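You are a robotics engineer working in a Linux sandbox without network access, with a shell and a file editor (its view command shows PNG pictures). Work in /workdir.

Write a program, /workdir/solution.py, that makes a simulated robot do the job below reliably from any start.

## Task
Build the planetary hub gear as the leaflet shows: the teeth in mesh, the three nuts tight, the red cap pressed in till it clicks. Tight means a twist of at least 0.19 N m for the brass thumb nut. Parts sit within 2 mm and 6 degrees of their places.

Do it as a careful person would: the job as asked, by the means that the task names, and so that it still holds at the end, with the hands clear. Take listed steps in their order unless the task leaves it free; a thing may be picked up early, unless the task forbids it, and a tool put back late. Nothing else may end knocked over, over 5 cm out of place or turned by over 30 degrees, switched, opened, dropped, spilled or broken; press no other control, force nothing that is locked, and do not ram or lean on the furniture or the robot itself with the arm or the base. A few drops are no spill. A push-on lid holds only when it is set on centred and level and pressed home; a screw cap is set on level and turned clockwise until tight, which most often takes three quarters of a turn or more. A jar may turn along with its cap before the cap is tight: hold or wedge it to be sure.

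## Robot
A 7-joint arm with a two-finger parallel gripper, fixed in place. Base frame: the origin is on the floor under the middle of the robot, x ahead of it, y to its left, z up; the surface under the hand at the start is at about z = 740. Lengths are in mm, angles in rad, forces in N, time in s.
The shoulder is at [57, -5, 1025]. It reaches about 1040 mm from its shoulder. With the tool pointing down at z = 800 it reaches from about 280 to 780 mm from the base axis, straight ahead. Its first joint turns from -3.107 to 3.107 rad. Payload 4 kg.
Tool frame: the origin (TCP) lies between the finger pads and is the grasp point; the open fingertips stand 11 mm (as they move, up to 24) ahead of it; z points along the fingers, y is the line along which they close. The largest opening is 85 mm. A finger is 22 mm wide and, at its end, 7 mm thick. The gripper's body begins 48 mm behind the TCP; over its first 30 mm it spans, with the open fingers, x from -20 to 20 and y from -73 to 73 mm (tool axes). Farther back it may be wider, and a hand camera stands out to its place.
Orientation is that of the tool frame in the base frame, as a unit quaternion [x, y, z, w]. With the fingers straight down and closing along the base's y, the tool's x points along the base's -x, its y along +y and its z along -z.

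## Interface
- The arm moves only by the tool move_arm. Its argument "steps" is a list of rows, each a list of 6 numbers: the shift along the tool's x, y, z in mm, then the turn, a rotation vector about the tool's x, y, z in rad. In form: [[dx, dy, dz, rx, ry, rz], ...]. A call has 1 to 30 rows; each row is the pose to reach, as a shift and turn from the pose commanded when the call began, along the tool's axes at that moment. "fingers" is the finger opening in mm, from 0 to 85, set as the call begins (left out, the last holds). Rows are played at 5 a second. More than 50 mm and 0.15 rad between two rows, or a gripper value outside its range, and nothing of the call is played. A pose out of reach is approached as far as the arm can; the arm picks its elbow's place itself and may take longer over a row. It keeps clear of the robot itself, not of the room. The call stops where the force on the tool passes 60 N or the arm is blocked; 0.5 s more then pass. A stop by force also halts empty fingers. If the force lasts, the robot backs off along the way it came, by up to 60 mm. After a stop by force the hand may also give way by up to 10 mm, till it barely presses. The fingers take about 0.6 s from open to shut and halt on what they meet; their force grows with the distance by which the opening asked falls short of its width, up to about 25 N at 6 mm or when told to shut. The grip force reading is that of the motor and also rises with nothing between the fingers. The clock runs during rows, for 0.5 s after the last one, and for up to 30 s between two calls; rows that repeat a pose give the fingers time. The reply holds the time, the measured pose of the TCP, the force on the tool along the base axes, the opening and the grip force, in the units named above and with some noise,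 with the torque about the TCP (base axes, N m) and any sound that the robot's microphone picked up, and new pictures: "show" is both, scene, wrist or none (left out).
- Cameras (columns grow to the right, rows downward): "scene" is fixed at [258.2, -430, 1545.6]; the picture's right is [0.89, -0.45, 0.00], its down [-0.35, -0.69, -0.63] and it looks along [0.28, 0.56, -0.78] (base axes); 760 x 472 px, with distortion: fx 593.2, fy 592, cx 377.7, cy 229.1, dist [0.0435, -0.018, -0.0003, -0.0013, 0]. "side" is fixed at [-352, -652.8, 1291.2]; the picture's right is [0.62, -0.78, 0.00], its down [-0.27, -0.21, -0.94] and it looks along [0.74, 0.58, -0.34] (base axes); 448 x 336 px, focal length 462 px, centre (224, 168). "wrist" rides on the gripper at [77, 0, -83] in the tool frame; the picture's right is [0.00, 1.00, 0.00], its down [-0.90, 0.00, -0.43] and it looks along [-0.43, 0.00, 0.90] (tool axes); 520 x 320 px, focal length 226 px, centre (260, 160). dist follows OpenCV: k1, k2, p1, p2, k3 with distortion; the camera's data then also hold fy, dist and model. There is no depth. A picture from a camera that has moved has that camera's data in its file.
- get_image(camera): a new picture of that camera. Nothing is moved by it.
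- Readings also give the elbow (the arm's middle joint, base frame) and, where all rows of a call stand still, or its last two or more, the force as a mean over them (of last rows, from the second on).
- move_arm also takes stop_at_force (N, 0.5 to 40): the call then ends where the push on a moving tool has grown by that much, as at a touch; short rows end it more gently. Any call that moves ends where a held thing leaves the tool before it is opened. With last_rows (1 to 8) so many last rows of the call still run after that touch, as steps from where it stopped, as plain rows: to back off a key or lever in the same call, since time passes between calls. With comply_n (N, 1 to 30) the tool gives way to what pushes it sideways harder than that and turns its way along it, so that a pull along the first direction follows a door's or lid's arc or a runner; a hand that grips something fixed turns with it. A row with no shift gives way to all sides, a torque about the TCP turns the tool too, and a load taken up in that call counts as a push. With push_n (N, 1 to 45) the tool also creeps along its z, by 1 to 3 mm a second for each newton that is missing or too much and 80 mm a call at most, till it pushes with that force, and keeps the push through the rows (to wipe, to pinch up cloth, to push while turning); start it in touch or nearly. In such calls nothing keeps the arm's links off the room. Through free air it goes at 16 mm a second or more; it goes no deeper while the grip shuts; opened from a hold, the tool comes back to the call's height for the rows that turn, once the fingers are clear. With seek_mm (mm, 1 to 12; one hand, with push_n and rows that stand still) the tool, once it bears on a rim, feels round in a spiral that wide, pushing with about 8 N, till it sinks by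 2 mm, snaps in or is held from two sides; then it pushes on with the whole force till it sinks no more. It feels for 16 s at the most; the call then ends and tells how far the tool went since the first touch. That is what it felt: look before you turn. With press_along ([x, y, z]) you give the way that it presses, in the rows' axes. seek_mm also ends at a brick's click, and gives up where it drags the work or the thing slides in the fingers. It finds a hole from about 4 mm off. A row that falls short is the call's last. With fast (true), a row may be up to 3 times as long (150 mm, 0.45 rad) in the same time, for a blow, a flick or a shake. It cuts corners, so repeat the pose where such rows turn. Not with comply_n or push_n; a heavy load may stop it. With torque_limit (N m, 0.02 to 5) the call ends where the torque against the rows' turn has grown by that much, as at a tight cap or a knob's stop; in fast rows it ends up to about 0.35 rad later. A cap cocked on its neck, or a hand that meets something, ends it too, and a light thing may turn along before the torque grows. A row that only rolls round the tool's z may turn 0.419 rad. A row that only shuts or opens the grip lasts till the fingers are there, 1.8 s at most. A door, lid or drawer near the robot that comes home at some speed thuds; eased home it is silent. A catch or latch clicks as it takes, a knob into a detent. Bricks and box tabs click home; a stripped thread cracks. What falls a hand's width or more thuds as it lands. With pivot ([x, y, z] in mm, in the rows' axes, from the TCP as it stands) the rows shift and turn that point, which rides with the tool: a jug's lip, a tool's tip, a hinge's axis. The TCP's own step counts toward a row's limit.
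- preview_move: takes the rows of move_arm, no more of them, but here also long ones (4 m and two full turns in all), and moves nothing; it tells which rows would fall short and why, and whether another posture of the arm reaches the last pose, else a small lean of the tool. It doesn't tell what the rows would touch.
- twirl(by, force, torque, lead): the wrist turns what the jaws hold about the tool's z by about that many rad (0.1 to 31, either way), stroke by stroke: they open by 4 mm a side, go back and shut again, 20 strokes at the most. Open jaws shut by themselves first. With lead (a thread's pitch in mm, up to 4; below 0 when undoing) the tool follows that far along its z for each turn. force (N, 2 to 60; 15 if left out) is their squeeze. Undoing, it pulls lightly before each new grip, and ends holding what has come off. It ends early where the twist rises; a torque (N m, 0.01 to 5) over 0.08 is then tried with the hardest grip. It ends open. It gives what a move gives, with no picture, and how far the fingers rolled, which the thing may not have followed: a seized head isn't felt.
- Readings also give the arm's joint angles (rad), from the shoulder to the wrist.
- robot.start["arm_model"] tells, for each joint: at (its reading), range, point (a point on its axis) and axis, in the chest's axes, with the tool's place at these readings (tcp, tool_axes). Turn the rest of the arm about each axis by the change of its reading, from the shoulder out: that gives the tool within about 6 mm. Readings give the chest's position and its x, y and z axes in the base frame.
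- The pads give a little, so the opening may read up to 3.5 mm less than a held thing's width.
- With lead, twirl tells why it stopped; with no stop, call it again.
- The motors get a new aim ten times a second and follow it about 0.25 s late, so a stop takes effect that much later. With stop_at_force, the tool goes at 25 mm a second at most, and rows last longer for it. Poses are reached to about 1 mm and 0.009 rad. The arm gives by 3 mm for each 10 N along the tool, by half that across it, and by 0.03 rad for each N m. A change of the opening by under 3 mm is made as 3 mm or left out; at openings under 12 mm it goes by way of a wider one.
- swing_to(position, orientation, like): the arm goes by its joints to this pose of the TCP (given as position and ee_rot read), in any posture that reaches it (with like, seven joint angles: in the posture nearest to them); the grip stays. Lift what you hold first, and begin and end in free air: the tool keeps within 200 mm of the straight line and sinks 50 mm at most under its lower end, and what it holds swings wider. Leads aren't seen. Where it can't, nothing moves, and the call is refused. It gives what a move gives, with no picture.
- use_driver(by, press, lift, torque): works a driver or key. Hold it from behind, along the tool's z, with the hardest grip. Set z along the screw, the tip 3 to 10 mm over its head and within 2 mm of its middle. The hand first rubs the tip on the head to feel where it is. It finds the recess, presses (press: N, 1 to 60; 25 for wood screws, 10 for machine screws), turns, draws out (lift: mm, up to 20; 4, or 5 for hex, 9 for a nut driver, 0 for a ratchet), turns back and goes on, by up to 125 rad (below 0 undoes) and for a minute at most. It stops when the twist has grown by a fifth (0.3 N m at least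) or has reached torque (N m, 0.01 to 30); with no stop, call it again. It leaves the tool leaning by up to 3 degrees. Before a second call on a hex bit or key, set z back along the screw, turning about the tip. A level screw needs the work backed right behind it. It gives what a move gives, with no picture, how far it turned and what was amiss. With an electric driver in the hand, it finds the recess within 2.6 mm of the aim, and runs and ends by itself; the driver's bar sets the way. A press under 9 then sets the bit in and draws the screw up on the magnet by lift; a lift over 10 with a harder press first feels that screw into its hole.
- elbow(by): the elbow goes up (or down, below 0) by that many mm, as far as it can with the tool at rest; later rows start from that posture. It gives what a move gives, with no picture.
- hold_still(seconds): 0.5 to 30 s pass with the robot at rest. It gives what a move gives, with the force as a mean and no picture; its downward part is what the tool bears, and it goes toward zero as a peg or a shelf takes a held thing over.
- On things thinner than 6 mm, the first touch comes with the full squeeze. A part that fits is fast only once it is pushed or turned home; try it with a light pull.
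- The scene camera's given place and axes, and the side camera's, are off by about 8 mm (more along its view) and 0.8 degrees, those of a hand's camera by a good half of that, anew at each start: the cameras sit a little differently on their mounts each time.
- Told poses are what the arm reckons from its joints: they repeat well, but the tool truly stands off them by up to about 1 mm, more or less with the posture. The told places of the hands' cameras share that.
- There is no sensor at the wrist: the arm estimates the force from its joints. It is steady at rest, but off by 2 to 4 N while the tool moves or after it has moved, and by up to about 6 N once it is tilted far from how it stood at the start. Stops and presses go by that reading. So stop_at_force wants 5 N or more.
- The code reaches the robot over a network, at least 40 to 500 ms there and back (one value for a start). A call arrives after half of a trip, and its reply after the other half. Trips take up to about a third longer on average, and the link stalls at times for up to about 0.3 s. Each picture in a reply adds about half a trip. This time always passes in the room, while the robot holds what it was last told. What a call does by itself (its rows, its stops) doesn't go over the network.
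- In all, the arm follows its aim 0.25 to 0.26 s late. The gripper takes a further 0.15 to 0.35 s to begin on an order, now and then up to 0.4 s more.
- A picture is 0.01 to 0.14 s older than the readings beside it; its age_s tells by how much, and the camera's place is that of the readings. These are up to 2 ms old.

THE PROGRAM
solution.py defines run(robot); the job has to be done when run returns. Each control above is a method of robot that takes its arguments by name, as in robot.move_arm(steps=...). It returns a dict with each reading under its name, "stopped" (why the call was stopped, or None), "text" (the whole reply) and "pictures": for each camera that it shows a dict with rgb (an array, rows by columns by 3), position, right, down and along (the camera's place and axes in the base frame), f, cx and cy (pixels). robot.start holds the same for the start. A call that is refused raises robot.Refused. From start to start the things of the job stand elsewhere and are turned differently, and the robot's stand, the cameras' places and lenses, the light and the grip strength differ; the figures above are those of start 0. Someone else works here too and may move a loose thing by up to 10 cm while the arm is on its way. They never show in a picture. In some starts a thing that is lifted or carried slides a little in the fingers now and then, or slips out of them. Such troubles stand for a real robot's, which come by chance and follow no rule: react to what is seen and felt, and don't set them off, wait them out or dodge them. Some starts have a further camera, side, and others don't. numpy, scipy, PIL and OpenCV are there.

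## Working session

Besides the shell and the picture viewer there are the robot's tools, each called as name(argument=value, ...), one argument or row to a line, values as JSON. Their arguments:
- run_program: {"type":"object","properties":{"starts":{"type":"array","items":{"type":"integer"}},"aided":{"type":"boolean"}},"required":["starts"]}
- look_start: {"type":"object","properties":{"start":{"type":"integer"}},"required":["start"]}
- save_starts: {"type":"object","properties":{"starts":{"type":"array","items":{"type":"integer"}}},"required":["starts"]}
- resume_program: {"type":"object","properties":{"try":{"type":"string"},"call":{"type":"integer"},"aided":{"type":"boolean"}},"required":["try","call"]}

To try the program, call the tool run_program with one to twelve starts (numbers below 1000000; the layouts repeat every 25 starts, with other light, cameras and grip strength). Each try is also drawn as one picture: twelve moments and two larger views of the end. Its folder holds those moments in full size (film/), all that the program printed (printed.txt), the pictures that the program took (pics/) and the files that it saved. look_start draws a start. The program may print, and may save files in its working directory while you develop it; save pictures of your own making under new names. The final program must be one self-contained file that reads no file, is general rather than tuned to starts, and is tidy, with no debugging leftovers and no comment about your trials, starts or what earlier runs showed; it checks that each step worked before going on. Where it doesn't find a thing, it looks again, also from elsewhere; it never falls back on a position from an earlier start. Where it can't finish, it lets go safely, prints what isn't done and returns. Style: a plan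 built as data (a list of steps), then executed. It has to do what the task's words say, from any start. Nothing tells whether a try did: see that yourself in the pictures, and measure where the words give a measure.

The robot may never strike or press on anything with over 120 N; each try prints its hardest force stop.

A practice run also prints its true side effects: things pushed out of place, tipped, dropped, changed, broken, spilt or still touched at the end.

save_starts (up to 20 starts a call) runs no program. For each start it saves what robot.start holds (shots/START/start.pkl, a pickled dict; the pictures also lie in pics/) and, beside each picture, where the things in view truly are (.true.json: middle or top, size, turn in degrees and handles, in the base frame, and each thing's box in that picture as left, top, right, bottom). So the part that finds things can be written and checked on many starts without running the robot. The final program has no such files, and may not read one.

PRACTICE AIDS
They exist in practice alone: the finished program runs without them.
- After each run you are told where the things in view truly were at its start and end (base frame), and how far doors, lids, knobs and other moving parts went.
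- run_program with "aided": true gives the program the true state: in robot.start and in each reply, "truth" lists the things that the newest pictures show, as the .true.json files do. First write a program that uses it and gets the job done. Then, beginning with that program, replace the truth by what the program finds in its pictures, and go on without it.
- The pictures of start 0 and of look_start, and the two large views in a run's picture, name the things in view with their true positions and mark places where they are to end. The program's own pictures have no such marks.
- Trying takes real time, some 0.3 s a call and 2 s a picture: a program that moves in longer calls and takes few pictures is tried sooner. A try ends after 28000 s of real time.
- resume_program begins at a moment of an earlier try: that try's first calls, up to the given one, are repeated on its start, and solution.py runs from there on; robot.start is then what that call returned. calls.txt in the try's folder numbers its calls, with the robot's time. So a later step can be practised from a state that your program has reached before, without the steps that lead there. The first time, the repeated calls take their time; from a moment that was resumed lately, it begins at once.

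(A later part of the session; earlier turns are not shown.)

run_program(
  starts=[0,1,3,4,6,8,9,12,15,17,18,19],
  aided=true,
)

```text
start 0: the program ran to its end; ended at 428 s after 284 calls; force stops 0; side effects: none; picture: runs/018_start0/film.png
truly, at the start (base frame, mm): planet carrier middle [511.0, 132.0, 768.0], turned -166.0 degrees; black ring gear middle [698.0, 246.0, 749.0], turned 121.0 degrees; planet pin middle [528.0, 345.0, 766.0], turned -94.0 degrees; planet gear middle [641.0, -91.0, 752.0], turned 18.0 degrees; planet pin middle [526.0, 301.0, 766.0], turned -94.0 degrees; planet gear middle [396.0, -101.0, 752.0], turned 76.0 degrees; planet pin middle [523.0, 258.0, 766.0], turned -94.0 degrees; planet gear middle [749.0, 79.0, 752.0], turned -56.0 degrees; bronze thrust washer middle [552.0, -5.0, 756.0], turned -97.0 degrees; bronze thrust washer middle [547.0, -51.0, 756.0], turned -97.0 degrees; bronze thrust washer middle [541.0, -96.0, 756.0], turned -97.0 degrees; bronze thrust washer middle [535.0, -142.0, 756.0], turned -97.0 degrees; sun gear middle [460.0, -47.0, 752.0], turned -65.0 degrees; blue carrier cover middle [538.0, 534.0, 749.0], turned 93.0 degrees; brass thumb nut middle [366.0, 42.0, 751.0], turned -156.0 degrees; brass thumb nut middle [611.0, -243.0, 751.0], turned -176.0 degrees
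truly, at the end (base frame, mm): planet carrier middle [511.0, 132.0, 768.0], turned -166.0 degrees; black ring gear middle [698.0, 246.0, 749.0], turned 121.0 degrees; planet pin middle [528.0, 345.0, 766.0], turned -94.0 degrees; planet gear middle [641.0, -91.0, 752.0], turned 18.0 degrees; planet pin middle [526.0, 301.0, 766.0], turned -94.0 degrees; planet gear middle [396.0, -101.0, 752.0], turned 76.0 degrees; planet pin middle [523.0, 258.0, 766.0], turned -94.0 degrees; planet gear middle [749.0, 79.0, 752.0], turned -56.0 degrees; bronze thrust washer middle [552.0, -5.0, 756.0], turned -97.0 degrees; bronze thrust washer middle [652.0, -12.0, 741.0], turned -78.0 degrees; bronze thrust washer middle [541.0, -96.0, 756.0], turned -97.0 degrees; bronze thrust washer middle [535.0, -142.0, 756.0], turned -97.0 degrees; sun gear middle [460.0, -47.0, 752.0], turned -65.0 degrees; blue carrier cover middle [538.0, 534.0, 749.0], turned 93.0 degrees; brass thumb nut middle [366.0, 42.0, 751.0], turned -156.0 degrees; brass thumb nut middle [611.0, -243.0, 751.0], turned -176.0 degrees
[] 0 troubles [281] PINCH {'lean': 0.3, 'press': 22, 'close': 24.0, 'back': 4.0, 'err': 0.61,

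start 1: the program ran to its end; ended at 491 s after 280 calls; force stops 0; side effects: none; picture: runs/018_start1/film.png
truly, at the start (base frame, mm): planet carrier middle [658.0, 232.0, 768.0], turned 34.0 degrees; black ring gear middle [721.0, 420.0, 749.0], turned -90.0 degrees; planet pin middle [545.0, 467.0, 766.0], turned -76.0 degrees; planet gear middle [656.0, -33.0, 752.0], turned 15.0 degrees; planet pin middle [556.0, 424.0, 766.0], turned -76.0 degrees; planet gear middle [592.0, 45.0, 752.0], turned -96.0 degrees; planet pin middle [567.0, 382.0, 766.0], turned -76.0 degrees; planet gear middle [758.0, -23.0, 752.0], turned 170.0 degrees; bronze thrust washer middle [525.0, 86.0, 756.0], turned -90.0 degrees; bronze thrust washer middle [525.0, 40.0, 756.0], turned -90.0 degrees; bronze thrust washer middle [525.0, -6.0, 756.0], turned -90.0 degrees; bronze thrust washer middle [525.0, -52.0, 756.0], turned -90.0 degrees; sun gear middle [688.0, 58.0, 752.0], turned 153.0 degrees; blue carrier cover middle [544.0, 623.0, 749.0], turned -58.0 degrees; brass thumb nut middle [488.0, 218.0, 751.0], turned 48.0 degrees; brass thumb nut middle [421.0, 136.0, 751.0], turned -109.0 degrees
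truly, at the end (base frame, mm): planet carrier middle [658.0, 232.0, 768.0], turned 34.0 degrees; black ring gear middle [721.0, 420.0, 749.0], turned -90.0 degrees; planet pin middle [545.0, 467.0, 766.0], turned -76.0 degrees; planet gear middle [656.0, -33.0, 752.0], turned 15.0 degrees; planet pin middle [556.0, 424.0, 766.0], turned -76.0 degrees; planet gear middle [592.0, 45.0, 752.0], turned -96.0 degrees; planet pin middle [567.0, 382.0, 766.0], turned -76.0 degrees; planet gear middle [758.0, -23.0, 752.0], turned 170.0 degrees; bronze thrust washer middle [525.0, 86.0, 756.0], turned -90.0 degrees; bronze thrust washer middle [607.0, -97.0, 741.0], turned 176.0 degrees; bronze thrust washer middle [525.0, -6.0, 756.0], turned -90.0 degrees; bronze thrust washer middle [525.0, -52.0, 756.0], turned -90.0 degrees; sun gear middle [688.0, 58.0, 752.0], turned 153.0 degrees; blue carrier cover middle [544.0, 623.0, 749.0], turned -58.0 degrees; brass thumb nut middle [488.0, 218.0, 751.0], turned 48.0 degrees; brass thumb nut middle [421.0, 136.0, 751.0], turned -109.0 degrees
[] 0 troubles [278] reaim [ 2.8 -0.4  5.5] 0.002 [0.6, -0.3, -0.2]

start 3: the program ran to its end; ended at 436 s after 282 calls; force stops 0; side effects: none; picture: runs/018_start3/film.png
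truly, at the start (base frame, mm): planet carrier middle [663.0, 237.0, 768.0], turned 99.0 degrees; black ring gear middle [654.0, 412.0, 749.0], turned -78.0 degrees; planet pin middle [487.0, 359.0, 766.0], turned -76.0 degrees; planet gear middle [774.0, 81.0, 752.0], turned -102.0 degrees; planet pin middle [498.0, 316.0, 766.0], turned -76.0 degrees; planet gear middle [681.0, 68.0, 752.0], turned -48.0 degrees; planet pin middle [509.0, 273.0, 766.0], turned -76.0 degrees; planet gear middle [705.0, -201.0, 752.0], turned -101.0 degrees; bronze thrust washer middle [492.0, 120.0, 756.0], turned -100.0 degrees; bronze thrust washer middle [485.0, 75.0, 756.0], turned -100.0 degrees; bronze thrust washer middle [477.0, 30.0, 756.0], turned -100.0 degrees; bronze thrust washer middle [470.0, -16.0, 756.0], turned -100.0 degrees; sun gear middle [687.0, -112.0, 752.0], turned 1.0 degrees; blue carrier cover middle [459.0, 621.0, 749.0], turned -132.0 degrees; brass thumb nut middle [635.0, -20.0, 751.0], turned 128.0 degrees; brass thumb nut middle [501.0, 209.0, 751.0], turned -125.0 degrees
truly, at the end (base frame, mm): planet carrier middle [663.0, 237.0, 768.0], turned 99.0 degrees; black ring gear middle [654.0, 412.0, 749.0], turned -78.0 degrees; planet pin middle [487.0, 359.0, 766.0], turned -76.0 degrees; planet gear middle [774.0, 81.0, 752.0], turned -102.0 degrees; planet pin middle [498.0, 316.0, 766.0], turned -76.0 degrees; planet gear middle [681.0, 68.0, 752.0], turned -48.0 degrees; planet pin middle [509.0, 273.0, 766.0], turned -76.0 degrees; planet gear middle [705.0, -201.0, 752.0], turned -101.0 degrees; bronze thrust washer middle [492.0, 120.0, 756.0], turned -100.0 degrees; bronze thrust washer middle [599.0, 97.0, 741.0], turned -70.0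 degrees; bronze thrust washer middle [477.0, 30.0, 756.0], turned -100.0 degrees; bronze thrust washer middle [470.0, -16.0, 756.0], turned -100.0 degrees; sun gear middle [687.0, -112.0, 752.0], turned 1.0 degrees; blue carrier cover middle [459.0, 621.0, 749.0], turned -132.0 degrees; brass thumb nut middle [635.0, -20.0, 751.0], turned 128.0 degrees; brass thumb nut middle [501.0, 209.0, 751.0], turned -125.0 degrees
[] 0 troubles [280] reaim [0.7 0.9 5. ] 0.01 [1.2, 0.0, 2.3]

start 4: the program ran to its end; ended at 462 s after 266 calls; force stops 1, the hardest at 60 N; side effects: none; picture: runs/018_start4/film.png
truly, at the start (base frame, mm): planet carrier middle [602.0, 274.0, 768.0], turned -88.0 degrees; black ring gear middle [645.0, 515.0, 749.0], turned 91.0 degrees; planet pin middle [489.0, 507.0, 766.0], turned -61.0 degrees; planet gear middle [334.0, 81.0, 752.0], turned -107.0 degrees; planet pin middle [511.0, 468.0, 766.0], turned -61.0 degrees; planet gear middle [631.0, 401.0, 752.0], turned -179.0 degrees; planet pin middle [532.0, 430.0, 766.0], turned -61.0 degrees; planet gear middle [755.0, 0.0, 752.0], turned 126.0 degrees; bronze thrust washer middle [520.0, 156.0, 756.0], turned -84.0 degrees; bronze thrust washer middle [525.0, 110.0, 756.0], turned -84.0 degrees; bronze thrust washer middle [529.0, 65.0, 756.0], turned -84.0 degrees; bronze thrust washer middle [533.0, 19.0, 756.0], turned -84.0 degrees; sun gear middle [607.0, 13.0, 752.0], turned 59.0 degrees; blue carrier cover middle [703.0, 678.0, 749.0], turned -160.0 degrees; brass thumb nut middle [715.0, -71.0, 751.0], turned -41.0 degrees; brass thumb nut middle [452.0, 23.0, 751.0], turned -10.0 degrees
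truly, at the end (base frame, mm): planet carrier middle [602.0, 274.0, 768.0], turned -88.0 degrees; black ring gear middle [645.0, 515.0, 749.0], turned 91.0 degrees; planet pin middle [489.0, 507.0, 766.0], turned -61.0 degrees; planet gear middle [334.0, 81.0, 752.0], turned -107.0 degrees; planet pin middle [511.0, 468.0, 766.0], turned -61.0 degrees; planet gear middle [631.0, 401.0, 752.0], turned -179.0 degrees; planet pin middle [532.0, 430.0, 766.0], turned -61.0 degrees; planet gear middle [755.0, 0.0, 752.0], turned 126.0 degrees; bronze thrust washer middle [520.0, 156.0, 756.0], turned -84.0 degrees; bronze thrust washer middle [436.0, 91.0, 741.0], turned -77.0 degrees; bronze thrust washer middle [529.0, 65.0, 756.0], turned -84.0 degrees; bronze thrust washer middle [533.0, 19.0, 756.0], turned -84.0 degrees; sun gear middle [607.0, 13.0, 752.0], turned 59.0 degrees; blue carrier cover middle [703.0, 678.0, 749.0], turned -160.0 degrees; brass thumb nut middle [715.0, -71.0, 751.0], turned -41.0 degrees; brass thumb nut middle [452.0, 23.0, 751.0], turned -10.0 degrees
[] 5 troubles [263] TROUBLE the hand does not get to its place

start 6: the program ran to its end; ended at 476 s after 292 calls; force stops 0; side effects: none; picture: runs/018_start6/film.png
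truly, at the start (base frame, mm): planet carrier middle [612.0, 189.0, 768.0], turned -85.0 degrees; black ring gear middle [677.0, 357.0, 749.0], turned 102.0 degrees; planet pin middle [485.0, 318.0, 766.0], turned -113.0 degrees; planet gear middle [746.0, 12.0, 752.0], turned -38.0 degrees; planet pin middle [468.0, 278.0, 766.0], turned -113.0 degrees; planet gear middle [581.0, -187.0, 752.0], turned 123.0 degrees; planet pin middle [451.0, 237.0, 766.0], turned -113.0 degrees; planet gear middle [386.0, 165.0, 752.0], turned 11.0 degrees; bronze thrust washer middle [476.0, 50.0, 756.0], turned -84.0 degrees; bronze thrust washer middle [480.0, 4.0, 756.0], turned -84.0 degrees; bronze thrust washer middle [485.0, -42.0, 756.0], turned -84.0 degrees; bronze thrust washer middle [489.0, -88.0, 756.0], turned -84.0 degrees; sun gear middle [695.0, -110.0, 752.0], turned -32.0 degrees; blue carrier cover middle [571.0, 650.0, 749.0], turned 103.0 degrees; brass thumb nut middle [720.0, 240.0, 751.0], turned 180.0 degrees; brass thumb nut middle [663.0, 36.0, 751.0], turned -77.0 degrees
truly, at the end (base frame, mm): planet carrier middle [612.0, 189.0, 768.0], turned -85.0 degrees; black ring gear middle [677.0, 357.0, 749.0], turned 102.0 degrees; planet pin middle [485.0, 318.0, 766.0], turned -113.0 degrees; planet gear middle [746.0, 12.0, 752.0], turned -38.0 degrees; planet pin middle [468.0, 278.0, 766.0], turned -113.0 degrees; planet gear middle [581.0, -187.0, 752.0], turned 123.0 degrees; planet pin middle [451.0, 237.0, 766.0], turned -113.0 degrees; planet gear middle [386.0, 165.0, 752.0], turned 11.0 degrees; bronze thrust washer middle [574.0, 39.0, 741.0], turned -76.0 degrees; bronze thrust washer middle [480.0, 4.0, 756.0], turned -84.0 degrees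; bronze thrust washer middle [485.0, -42.0, 756.0], turned -84.0 degrees; bronze thrust washer middle [489.0, -88.0, 756.0], turned -84.0 degrees; sun gear middle [695.0, -110.0, 752.0], turned -32.0 degrees; blue carrier cover middle [571.0, 650.0, 749.0], turned 103.0 degrees; brass thumb nut middle [720.0, 240.0, 751.0], turned 180.0 degrees; brass thumb nut middle [663.0, 36.0, 751.0], turned -77.0 degrees
[] 0 troubles [289] PINCH {'lean': 0.75, 'press': 3, 'close': 0.0, 'back': 0.0, 'err': 0.37, '

start 8: the program ran to its end; ended at 430 s after 267 calls; force stops 1, the hardest at 60 N; side effects: none; picture: runs/018_start8/film.png
truly, at the start (base frame, mm): planet carrier middle [582.0, 243.0, 768.0], turned -92.0 degrees; black ring gear middle [677.0, 430.0, 749.0], turned 1.0 degrees; planet pin middle [406.0, 408.0, 766.0], turned -57.0 degrees; planet gear middle [649.0, -69.0, 752.0], turned 155.0 degrees; planet pin middle [430.0, 371.0, 766.0], turned -57.0 degrees; planet gear middle [652.0, 41.0, 752.0], turned -148.0 degrees; planet pin middle [453.0, 334.0, 766.0], turned -57.0 degrees; planet gear middle [777.0, 25.0, 752.0], turned -171.0 degrees; bronze thrust washer middle [572.0, 121.0, 756.0], turned -103.0 degrees; bronze thrust washer middle [562.0, 76.0, 756.0], turned -103.0 degrees; bronze thrust washer middle [552.0, 31.0, 756.0], turned -103.0 degrees; bronze thrust washer middle [541.0, -14.0, 756.0], turned -103.0 degrees; sun gear middle [650.0, -182.0, 752.0], turned -10.0 degrees; blue carrier cover middle [404.0, 519.0, 749.0], turned -73.0 degrees; brass thumb nut middle [745.0, 205.0, 751.0], turned -161.0 degrees; brass thumb nut middle [441.0, 232.0, 751.0], turned -36.0 degrees
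truly, at the end (base frame, mm): planet carrier middle [582.0, 243.0, 768.0], turned -92.0 degrees; black ring gear middle [677.0, 430.0, 749.0], turned 1.0 degrees; planet pin middle [406.0, 408.0, 766.0], turned -57.0 degrees; planet gear middle [649.0, -69.0, 752.0], turned 155.0 degrees; planet pin middle [430.0, 371.0, 766.0], turned -57.0 degrees; planet gear middle [652.0, 41.0, 752.0], turned -148.0 degrees; planet pin middle [453.0, 334.0, 766.0], turned -57.0 degrees; planet gear middle [777.0, 25.0, 752.0], turned -171.0 degrees; bronze thrust washer middle [572.0, 121.0, 756.0], turned -103.0 degrees; bronze thrust washer middle [562.0, 76.0, 756.0], turned -103.0 degrees; bronze thrust washer middle [552.0, 31.0, 756.0], turned -103.0 degrees; bronze thrust washer middle [454.0, -24.0, 741.0], turned -92.0 degrees; sun gear middle [650.0, -182.0, 752.0], turned -10.0 degrees; blue carrier cover middle [404.0, 519.0, 749.0], turned -73.0 degrees; brass thumb nut middle [745.0, 205.0, 751.0], turned -161.0 degrees; brass thumb nut middle [441.0, 232.0, 751.0], turned -36.0 degrees
[] 8 troubles [264] PINCH {'lean': 0.45, 'press': 3, 'close': 24.0, 'back': 1.0, 'err': 0.99,

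start 9: the program ran to its end; ended at 493 s after 289 calls; force stops 0; side effects: none; picture: runs/018_start9/film.png
truly, at the start (base frame, mm): planet carrier middle [575.0, 103.0, 768.0], turned -87.0 degrees; black ring gear middle [717.0, 341.0, 749.0], turned 159.0 degrees; planet pin middle [587.0, 320.0, 766.0], turned -102.0 degrees; planet gear middle [387.0, 90.0, 752.0], turned 168.0 degrees; planet pin middle [577.0, 277.0, 766.0], turned -102.0 degrees; planet gear middle [347.0, -107.0, 752.0], turned 111.0 degrees; planet pin middle [568.0, 234.0, 766.0], turned -102.0 degrees; planet gear middle [335.0, -17.0, 752.0], turned -180.0 degrees; bronze thrust washer middle [547.0, -50.0, 756.0], turned -86.0 degrees; bronze thrust washer middle [550.0, -95.0, 756.0], turned -86.0 degrees; bronze thrust washer middle [554.0, -141.0, 756.0], turned -86.0 degrees; bronze thrust washer middle [557.0, -187.0, 756.0], turned -86.0 degrees; sun gear middle [653.0, -239.0, 752.0], turned 100.0 degrees; blue carrier cover middle [665.0, 550.0, 749.0], turned 49.0 degrees; brass thumb nut middle [721.0, 82.0, 751.0], turned -130.0 degrees; brass thumb nut middle [768.0, -94.0, 751.0], turned 19.0 degrees
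truly, at the end (base frame, mm): planet carrier middle [575.0, 103.0, 768.0], turned -87.0 degrees; black ring gear middle [717.0, 341.0, 749.0], turned 159.0 degrees; planet pin middle [587.0, 320.0, 766.0], turned -102.0 degrees; planet gear middle [387.0, 90.0, 752.0], turned 168.0 degrees; planet pin middle [577.0, 277.0, 766.0], turned -102.0 degrees; planet gear middle [347.0, -107.0, 752.0], turned 111.0 degrees; planet pin middle [568.0, 234.0, 766.0], turned -102.0 degrees; planet gear middle [335.0, -17.0, 752.0], turned -180.0 degrees; bronze thrust washer middle [669.0, -57.0, 741.0], turned -157.0 degrees; bronze thrust washer middle [550.0, -95.0, 756.0], turned -86.0 degrees; bronze thrust washer middle [554.0, -141.0, 756.0], turned -86.0 degrees; bronze thrust washer middle [557.0, -187.0, 756.0], turned -86.0 degrees; sun gear middle [653.0, -239.0, 752.0], turned 100.0 degrees; blue carrier cover middle [665.0, 550.0, 749.0], turned 49.0 degrees; brass thumb nut middle [721.0, 82.0, 751.0], turned -130.0 degrees; brass thumb nut middle [768.0, -94.0, 751.0], turned 19.0 degrees
[] 0 troubles [286] PINCH {'lean': 0.0, 'press': 22, 'close': 0.0, 'back': 11.0, 'err': -0.12,

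start 12: the program ran to its end; ended at 419 s after 259 calls; force stops 0; side effects: none; picture: runs/018_start12/film.png
truly, at the start (base frame, mm): planet carrier middle [465.0, 318.0, 768.0], turned 21.0 degrees; black ring gear middle [721.0, 413.0, 749.0], turned -5.0 degrees; planet pin middle [564.0, 546.0, 766.0], turned -78.0 degrees; planet gear middle [656.0, 28.0, 752.0], turned -91.0 degrees; planet pin middle [573.0, 503.0, 766.0], turned -78.0 degrees; planet gear middle [691.0, -35.0, 752.0], turned -19.0 degrees; planet pin middle [582.0, 460.0, 766.0], turned -78.0 degrees; planet gear middle [627.0, 134.0, 752.0], turned 31.0 degrees; bronze thrust washer middle [507.0, 169.0, 756.0], turned -91.0 degrees; bronze thrust washer middle [506.0, 123.0, 756.0], turned -91.0 degrees; bronze thrust washer middle [506.0, 77.0, 756.0], turned -91.0 degrees; bronze thrust washer middle [505.0, 31.0, 756.0], turned -91.0 degrees; sun gear middle [711.0, 171.0, 752.0], turned -133.0 degrees; blue carrier cover middle [544.0, 709.0, 749.0], turned 49.0 degrees; brass thumb nut middle [835.0, 11.0, 751.0], turned 118.0 degrees; brass thumb nut middle [672.0, 252.0, 751.0], turned 107.0 degrees
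truly, at the end (base frame, mm): planet carrier middle [465.0, 318.0, 768.0], turned 21.0 degrees; black ring gear middle [721.0, 413.0, 749.0], turned -5.0 degrees; planet pin middle [564.0, 546.0, 766.0], turned -78.0 degrees; planet gear middle [656.0, 28.0, 752.0], turned -91.0 degrees; planet pin middle [573.0, 503.0, 766.0], turned -78.0 degrees; planet gear middle [691.0, -35.0, 752.0], turned -19.0 degrees; planet pin middle [582.0, 460.0, 766.0], turned -78.0 degrees; planet gear middle [627.0, 134.0, 752.0], turned 31.0 degrees; bronze thrust washer middle [507.0, 169.0, 756.0], turned -91.0 degrees; bronze thrust washer middle [411.0, 177.0, 741.0], turned -69.0 degrees; bronze thrust washer middle [506.0, 77.0, 756.0], turned -91.0 degrees; bronze thrust washer middle [505.0, 31.0, 756.0], turned -91.0 degrees; sun gear middle [711.0, 171.0, 752.0], turned -133.0 degrees; blue carrier cover middle [544.0, 709.0, 749.0], turned 49.0 degrees; brass thumb nut middle [835.0, 11.0, 751.0], turned 118.0 degrees; brass thumb nut middle [672.0, 252.0, 751.0], turned 107.0 degrees
[] 8 troubles [256] PINCH {'lean': 0.3, 'press': 12, 'close': 24.0, 'back': 4.0, 'err': 0.22,

start 15: the program ran to its end; ended at 391 s after 259 calls; force stops 0; side effects: none; picture: runs/018_start15/film.png
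truly, at the start (base frame, mm): planet carrier middle [470.0, 221.0, 768.0], turned 170.0 degrees; black ring gear middle [688.0, 441.0, 749.0], turned 79.0 degrees; planet pin middle [540.0, 441.0, 766.0], turned -106.0 degrees; planet gear middle [612.0, 272.0, 752.0], turned -166.0 degrees; planet pin middle [528.0, 399.0, 766.0], turned -106.0 degrees; planet gear middle [612.0, -166.0, 752.0], turned 141.0 degrees; planet pin middle [516.0, 356.0, 766.0], turned -106.0 degrees; planet gear middle [334.0, -10.0, 752.0], turned -73.0 degrees; bronze thrust washer middle [551.0, 99.0, 756.0], turned -87.0 degrees; bronze thrust washer middle [554.0, 53.0, 756.0], turned -87.0 degrees; bronze thrust washer middle [556.0, 7.0, 756.0], turned -87.0 degrees; bronze thrust washer middle [558.0, -39.0, 756.0], turned -87.0 degrees; sun gear middle [699.0, 66.0, 752.0], turned 105.0 degrees; blue carrier cover middle [417.0, 500.0, 749.0], turned -76.0 degrees; brass thumb nut middle [774.0, 218.0, 751.0], turned 160.0 degrees; brass thumb nut middle [705.0, 175.0, 751.0], turned 136.0 degrees
truly, at the end (base frame, mm): planet carrier middle [470.0, 221.0, 768.0], turned 170.0 degrees; black ring gear middle [688.0, 441.0, 749.0], turned 79.0 degrees; planet pin middle [540.0, 441.0, 766.0], turned -106.0 degrees; planet gear middle [612.0, 272.0, 752.0], turned -166.0 degrees; planet pin middle [528.0, 399.0, 766.0], turned -106.0 degrees; planet gear middle [612.0, -166.0, 752.0], turned 141.0 degrees; planet pin middle [516.0, 356.0, 766.0], turned -106.0 degrees; planet gear middle [334.0, -10.0, 752.0], turned -73.0 degrees; bronze thrust washer middle [551.0, 99.0, 756.0], turned -87.0 degrees; bronze thrust washer middle [451.0, 10.0, 741.0], turned -87.0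 degrees; bronze thrust washer middle [556.0, 7.0, 756.0], turned -87.0 degrees; bronze thrust washer middle [558.0, -39.0, 756.0], turned -87.0 degrees; sun gear middle [699.0, 66.0, 752.0], turned 105.0 degrees; blue carrier cover middle [417.0, 500.0, 749.0], turned -76.0 degrees; brass thumb nut middle [774.0, 218.0, 751.0], turned 160.0 degrees; brass thumb nut middle [705.0, 175.0, 751.0], turned 136.0 degrees
[] 8 troubles [254] PINCH {'lean': 0.45, 'press': 22, 'close': 24.0, 'back': 1.0, 'err': -0.07

start 17: the program ran to its end; ended at 452 s after 275 calls; force stops 0; side effects: none; picture: runs/018_start17/film.png
truly, at the start (base frame, mm): planet carrier middle [605.0, 170.0, 768.0], turned -84.0 degrees; black ring gear middle [718.0, 380.0, 749.0], turned -95.0 degrees; planet pin middle [578.0, 386.0, 766.0], turned -115.0 degrees; planet gear middle [725.0, 268.0, 752.0], turned -90.0 degrees; planet pin middle [559.0, 346.0, 766.0], turned -115.0 degrees; planet gear middle [428.0, 132.0, 752.0], turned -85.0 degrees; planet pin middle [541.0, 306.0, 766.0], turned -115.0 degrees; planet gear middle [604.0, -151.0, 752.0], turned 169.0 degrees; bronze thrust washer middle [480.0, -11.0, 756.0], turned -71.0 degrees; bronze thrust washer middle [495.0, -54.0, 756.0], turned -71.0 degrees; bronze thrust washer middle [510.0, -98.0, 756.0], turned -71.0 degrees; bronze thrust washer middle [524.0, -142.0, 756.0], turned -71.0 degrees; sun gear middle [736.0, 95.0, 752.0], turned -145.0 degrees; blue carrier cover middle [661.0, 550.0, 749.0], turned 16.0 degrees; brass thumb nut middle [699.0, -53.0, 751.0], turned 49.0 degrees; brass thumb nut middle [746.0, -198.0, 751.0], turned -171.0 degrees
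truly, at the end (base frame, mm): planet carrier middle [605.0, 170.0, 768.0], turned -84.0 degrees; black ring gear middle [718.0, 380.0, 749.0], turned -95.0 degrees; planet gear middle [725.0, 268.0, 752.0], turned -90.0 degrees; planet gear middle [428.0, 132.0, 752.0], turned -85.0 degrees; planet pin middle [541.0, 306.0, 766.0], turned -115.0 degrees; planet gear middle [604.0, -151.0, 752.0], turned 169.0 degrees; bronze thrust washer middle [610.0, -49.0, 741.0], turned -92.0 degrees; bronze thrust washer middle [495.0, -54.0, 756.0], turned -71.0 degrees; bronze thrust washer middle [510.0, -98.0, 756.0], turned -71.0 degrees; bronze thrust washer middle [524.0, -142.0, 756.0], turned -71.0 degrees; sun gear middle [736.0, 95.0, 752.0], turned -145.0 degrees; blue carrier cover middle [661.0, 550.0, 749.0], turned 16.0 degrees; brass thumb nut middle [699.0, -53.0, 751.0], turned 49.0 degrees; brass thumb nut middle [746.0, -198.0, 751.0], turned -171.0 degrees; brass thumb nut middle [542.0, -276.0, 751.0], turned 158.0 degrees; red hub cap middle [616.0, 37.0, 749.0], turned 151.0 degrees
[] 0 troubles [272] PINCH {'lean': 0.75, 'press': 22, 'close': 24.0, 'back': 0.0, 'err': 0.23,

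start 18: the program ran to its end; ended at 452 s after 298 calls; force stops 0; side effects: none; picture: runs/018_start18/film.png
truly, at the start (base frame, mm): planet carrier middle [690.0, 292.0, 768.0], turned 98.0 degrees; black ring gear middle [657.0, 450.0, 749.0], turned -90.0 degrees; planet pin middle [484.0, 428.0, 766.0], turned -109.0 degrees; planet gear middle [535.0, -158.0, 752.0], turned 60.0 degrees; planet pin middle [469.0, 386.0, 766.0], turned -109.0 degrees; planet gear middle [605.0, 170.0, 752.0], turned 91.0 degrees; planet pin middle [455.0, 345.0, 766.0], turned -109.0 degrees; planet gear middle [727.0, -113.0, 752.0], turned -140.0 degrees; bronze thrust washer middle [525.0, 218.0, 756.0], turned -86.0 degrees; bronze thrust washer middle [528.0, 172.0, 756.0], turned -86.0 degrees; bronze thrust washer middle [531.0, 126.0, 756.0], turned -86.0 degrees; bronze thrust washer middle [534.0, 80.0, 756.0], turned -86.0 degrees; sun gear middle [382.0, 137.0, 752.0], turned 166.0 degrees; blue carrier cover middle [799.0, 584.0, 749.0], turned 98.0 degrees; brass thumb nut middle [457.0, -21.0, 751.0], turned -18.0 degrees; brass thumb nut middle [606.0, -20.0, 751.0], turned -175.0 degrees
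truly, at the end (base frame, mm): planet carrier middle [664.0, 281.0, 768.0], turned 102.0 degrees; black ring gear middle [657.0, 450.0, 749.0], turned -90.0 degrees; planet pin middle [484.0, 435.0, 766.0], turned -112.0 degrees; planet gear middle [535.0, -158.0, 752.0], turned 60.0 degrees; planet pin middle [468.0, 394.0, 766.0], turned -112.0 degrees; planet gear middle [605.0, 170.0, 752.0], turned 91.0 degrees; planet pin middle [451.0, 353.0, 766.0], turned -111.0 degrees; planet gear middle [727.0, -113.0, 752.0], turned -140.0 degrees; bronze thrust washer middle [530.0, 310.0, 741.0], turned -58.0 degrees; bronze thrust washer middle [528.0, 172.0, 756.0], turned -86.0 degrees; bronze thrust washer middle [531.0, 126.0, 756.0], turned -86.0 degrees; bronze thrust washer middle [534.0, 80.0, 756.0], turned -86.0 degrees; sun gear middle [382.0, 137.0, 752.0], turned 166.0 degrees; blue carrier cover middle [799.0, 584.0, 749.0], turned 98.0 degrees; brass thumb nut middle [457.0, -21.0, 751.0], turned -18.0 degrees; brass thumb nut middle [606.0, -20.0, 751.0], turned -175.0 degrees
[] 0 troubles [293] PINCH {'lean': 0.45, 'press': 3, 'close': 0.0, 'back': 1.0, 'err': -0.15,

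start 19: the program ran to its end; ended at 444 s after 280 calls; force stops 0; side effects: none; picture: runs/018_start19/film.png
truly, at the start (base frame, mm): planet carrier middle [697.0, 155.0, 768.0], turned 77.0 degrees; black ring gear middle [715.0, 358.0, 749.0], turned -28.0 degrees; planet pin middle [549.0, 278.0, 766.0], turned -100.0 degrees; planet gear middle [431.0, -107.0, 752.0], turned 98.0 degrees; planet pin middle [542.0, 234.0, 766.0], turned -100.0 degrees; planet gear middle [534.0, 70.0, 752.0], turned 79.0 degrees; planet pin middle [535.0, 191.0, 766.0], turned -100.0 degrees; planet gear middle [409.0, 19.0, 752.0], turned -126.0 degrees; bronze thrust washer middle [507.0, -47.0, 756.0], turned -88.0 degrees; bronze thrust washer middle [508.0, -93.0, 756.0], turned -88.0 degrees; bronze thrust washer middle [510.0, -139.0, 756.0], turned -88.0 degrees; bronze thrust washer middle [511.0, -185.0, 756.0], turned -88.0 degrees; sun gear middle [681.0, 30.0, 752.0], turned 179.0 degrees; blue carrier cover middle [523.0, 440.0, 749.0], turned 173.0 degrees; brass thumb nut middle [763.0, -233.0, 751.0], turned -90.0 degrees; brass thumb nut middle [590.0, -154.0, 751.0], turned -137.0 degrees
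truly, at the end (base frame, mm): planet carrier middle [697.0, 155.0, 768.0], turned 77.0 degrees; black ring gear middle [715.0, 358.0, 749.0], turned -28.0 degrees; planet pin middle [549.0, 278.0, 766.0], turned -100.0 degrees; planet gear middle [431.0, -107.0, 752.0], turned 98.0 degrees; planet pin middle [542.0, 234.0, 766.0], turned -100.0 degrees; planet gear middle [534.0, 70.0, 752.0], turned 79.0 degrees; planet pin middle [535.0, 191.0, 766.0], turned -100.0 degrees; planet gear middle [409.0, 19.0, 752.0], turned -126.0 degrees; bronze thrust washer middle [610.0, -32.0, 741.0], turned -91.0 degrees; bronze thrust washer middle [508.0, -93.0, 756.0], turned -88.0 degrees; bronze thrust washer middle [510.0, -139.0, 756.0], turned -88.0 degrees; bronze thrust washer middle [511.0, -185.0, 756.0], turned -88.0 degrees; sun gear middle [681.0, 30.0, 752.0], turned 179.0 degrees; blue carrier cover middle [523.0, 440.0, 749.0], turned 173.0 degrees; brass thumb nut middle [763.0, -233.0, 751.0], turned -90.0 degrees; brass thumb nut middle [590.0, -154.0, 751.0], turned -137.0 degrees
[] 0 troubles [277] PINCH {'lean': 0.0, 'press': 12, 'close': 24.0, 'back': 11.0, 'err': 0.54,
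```

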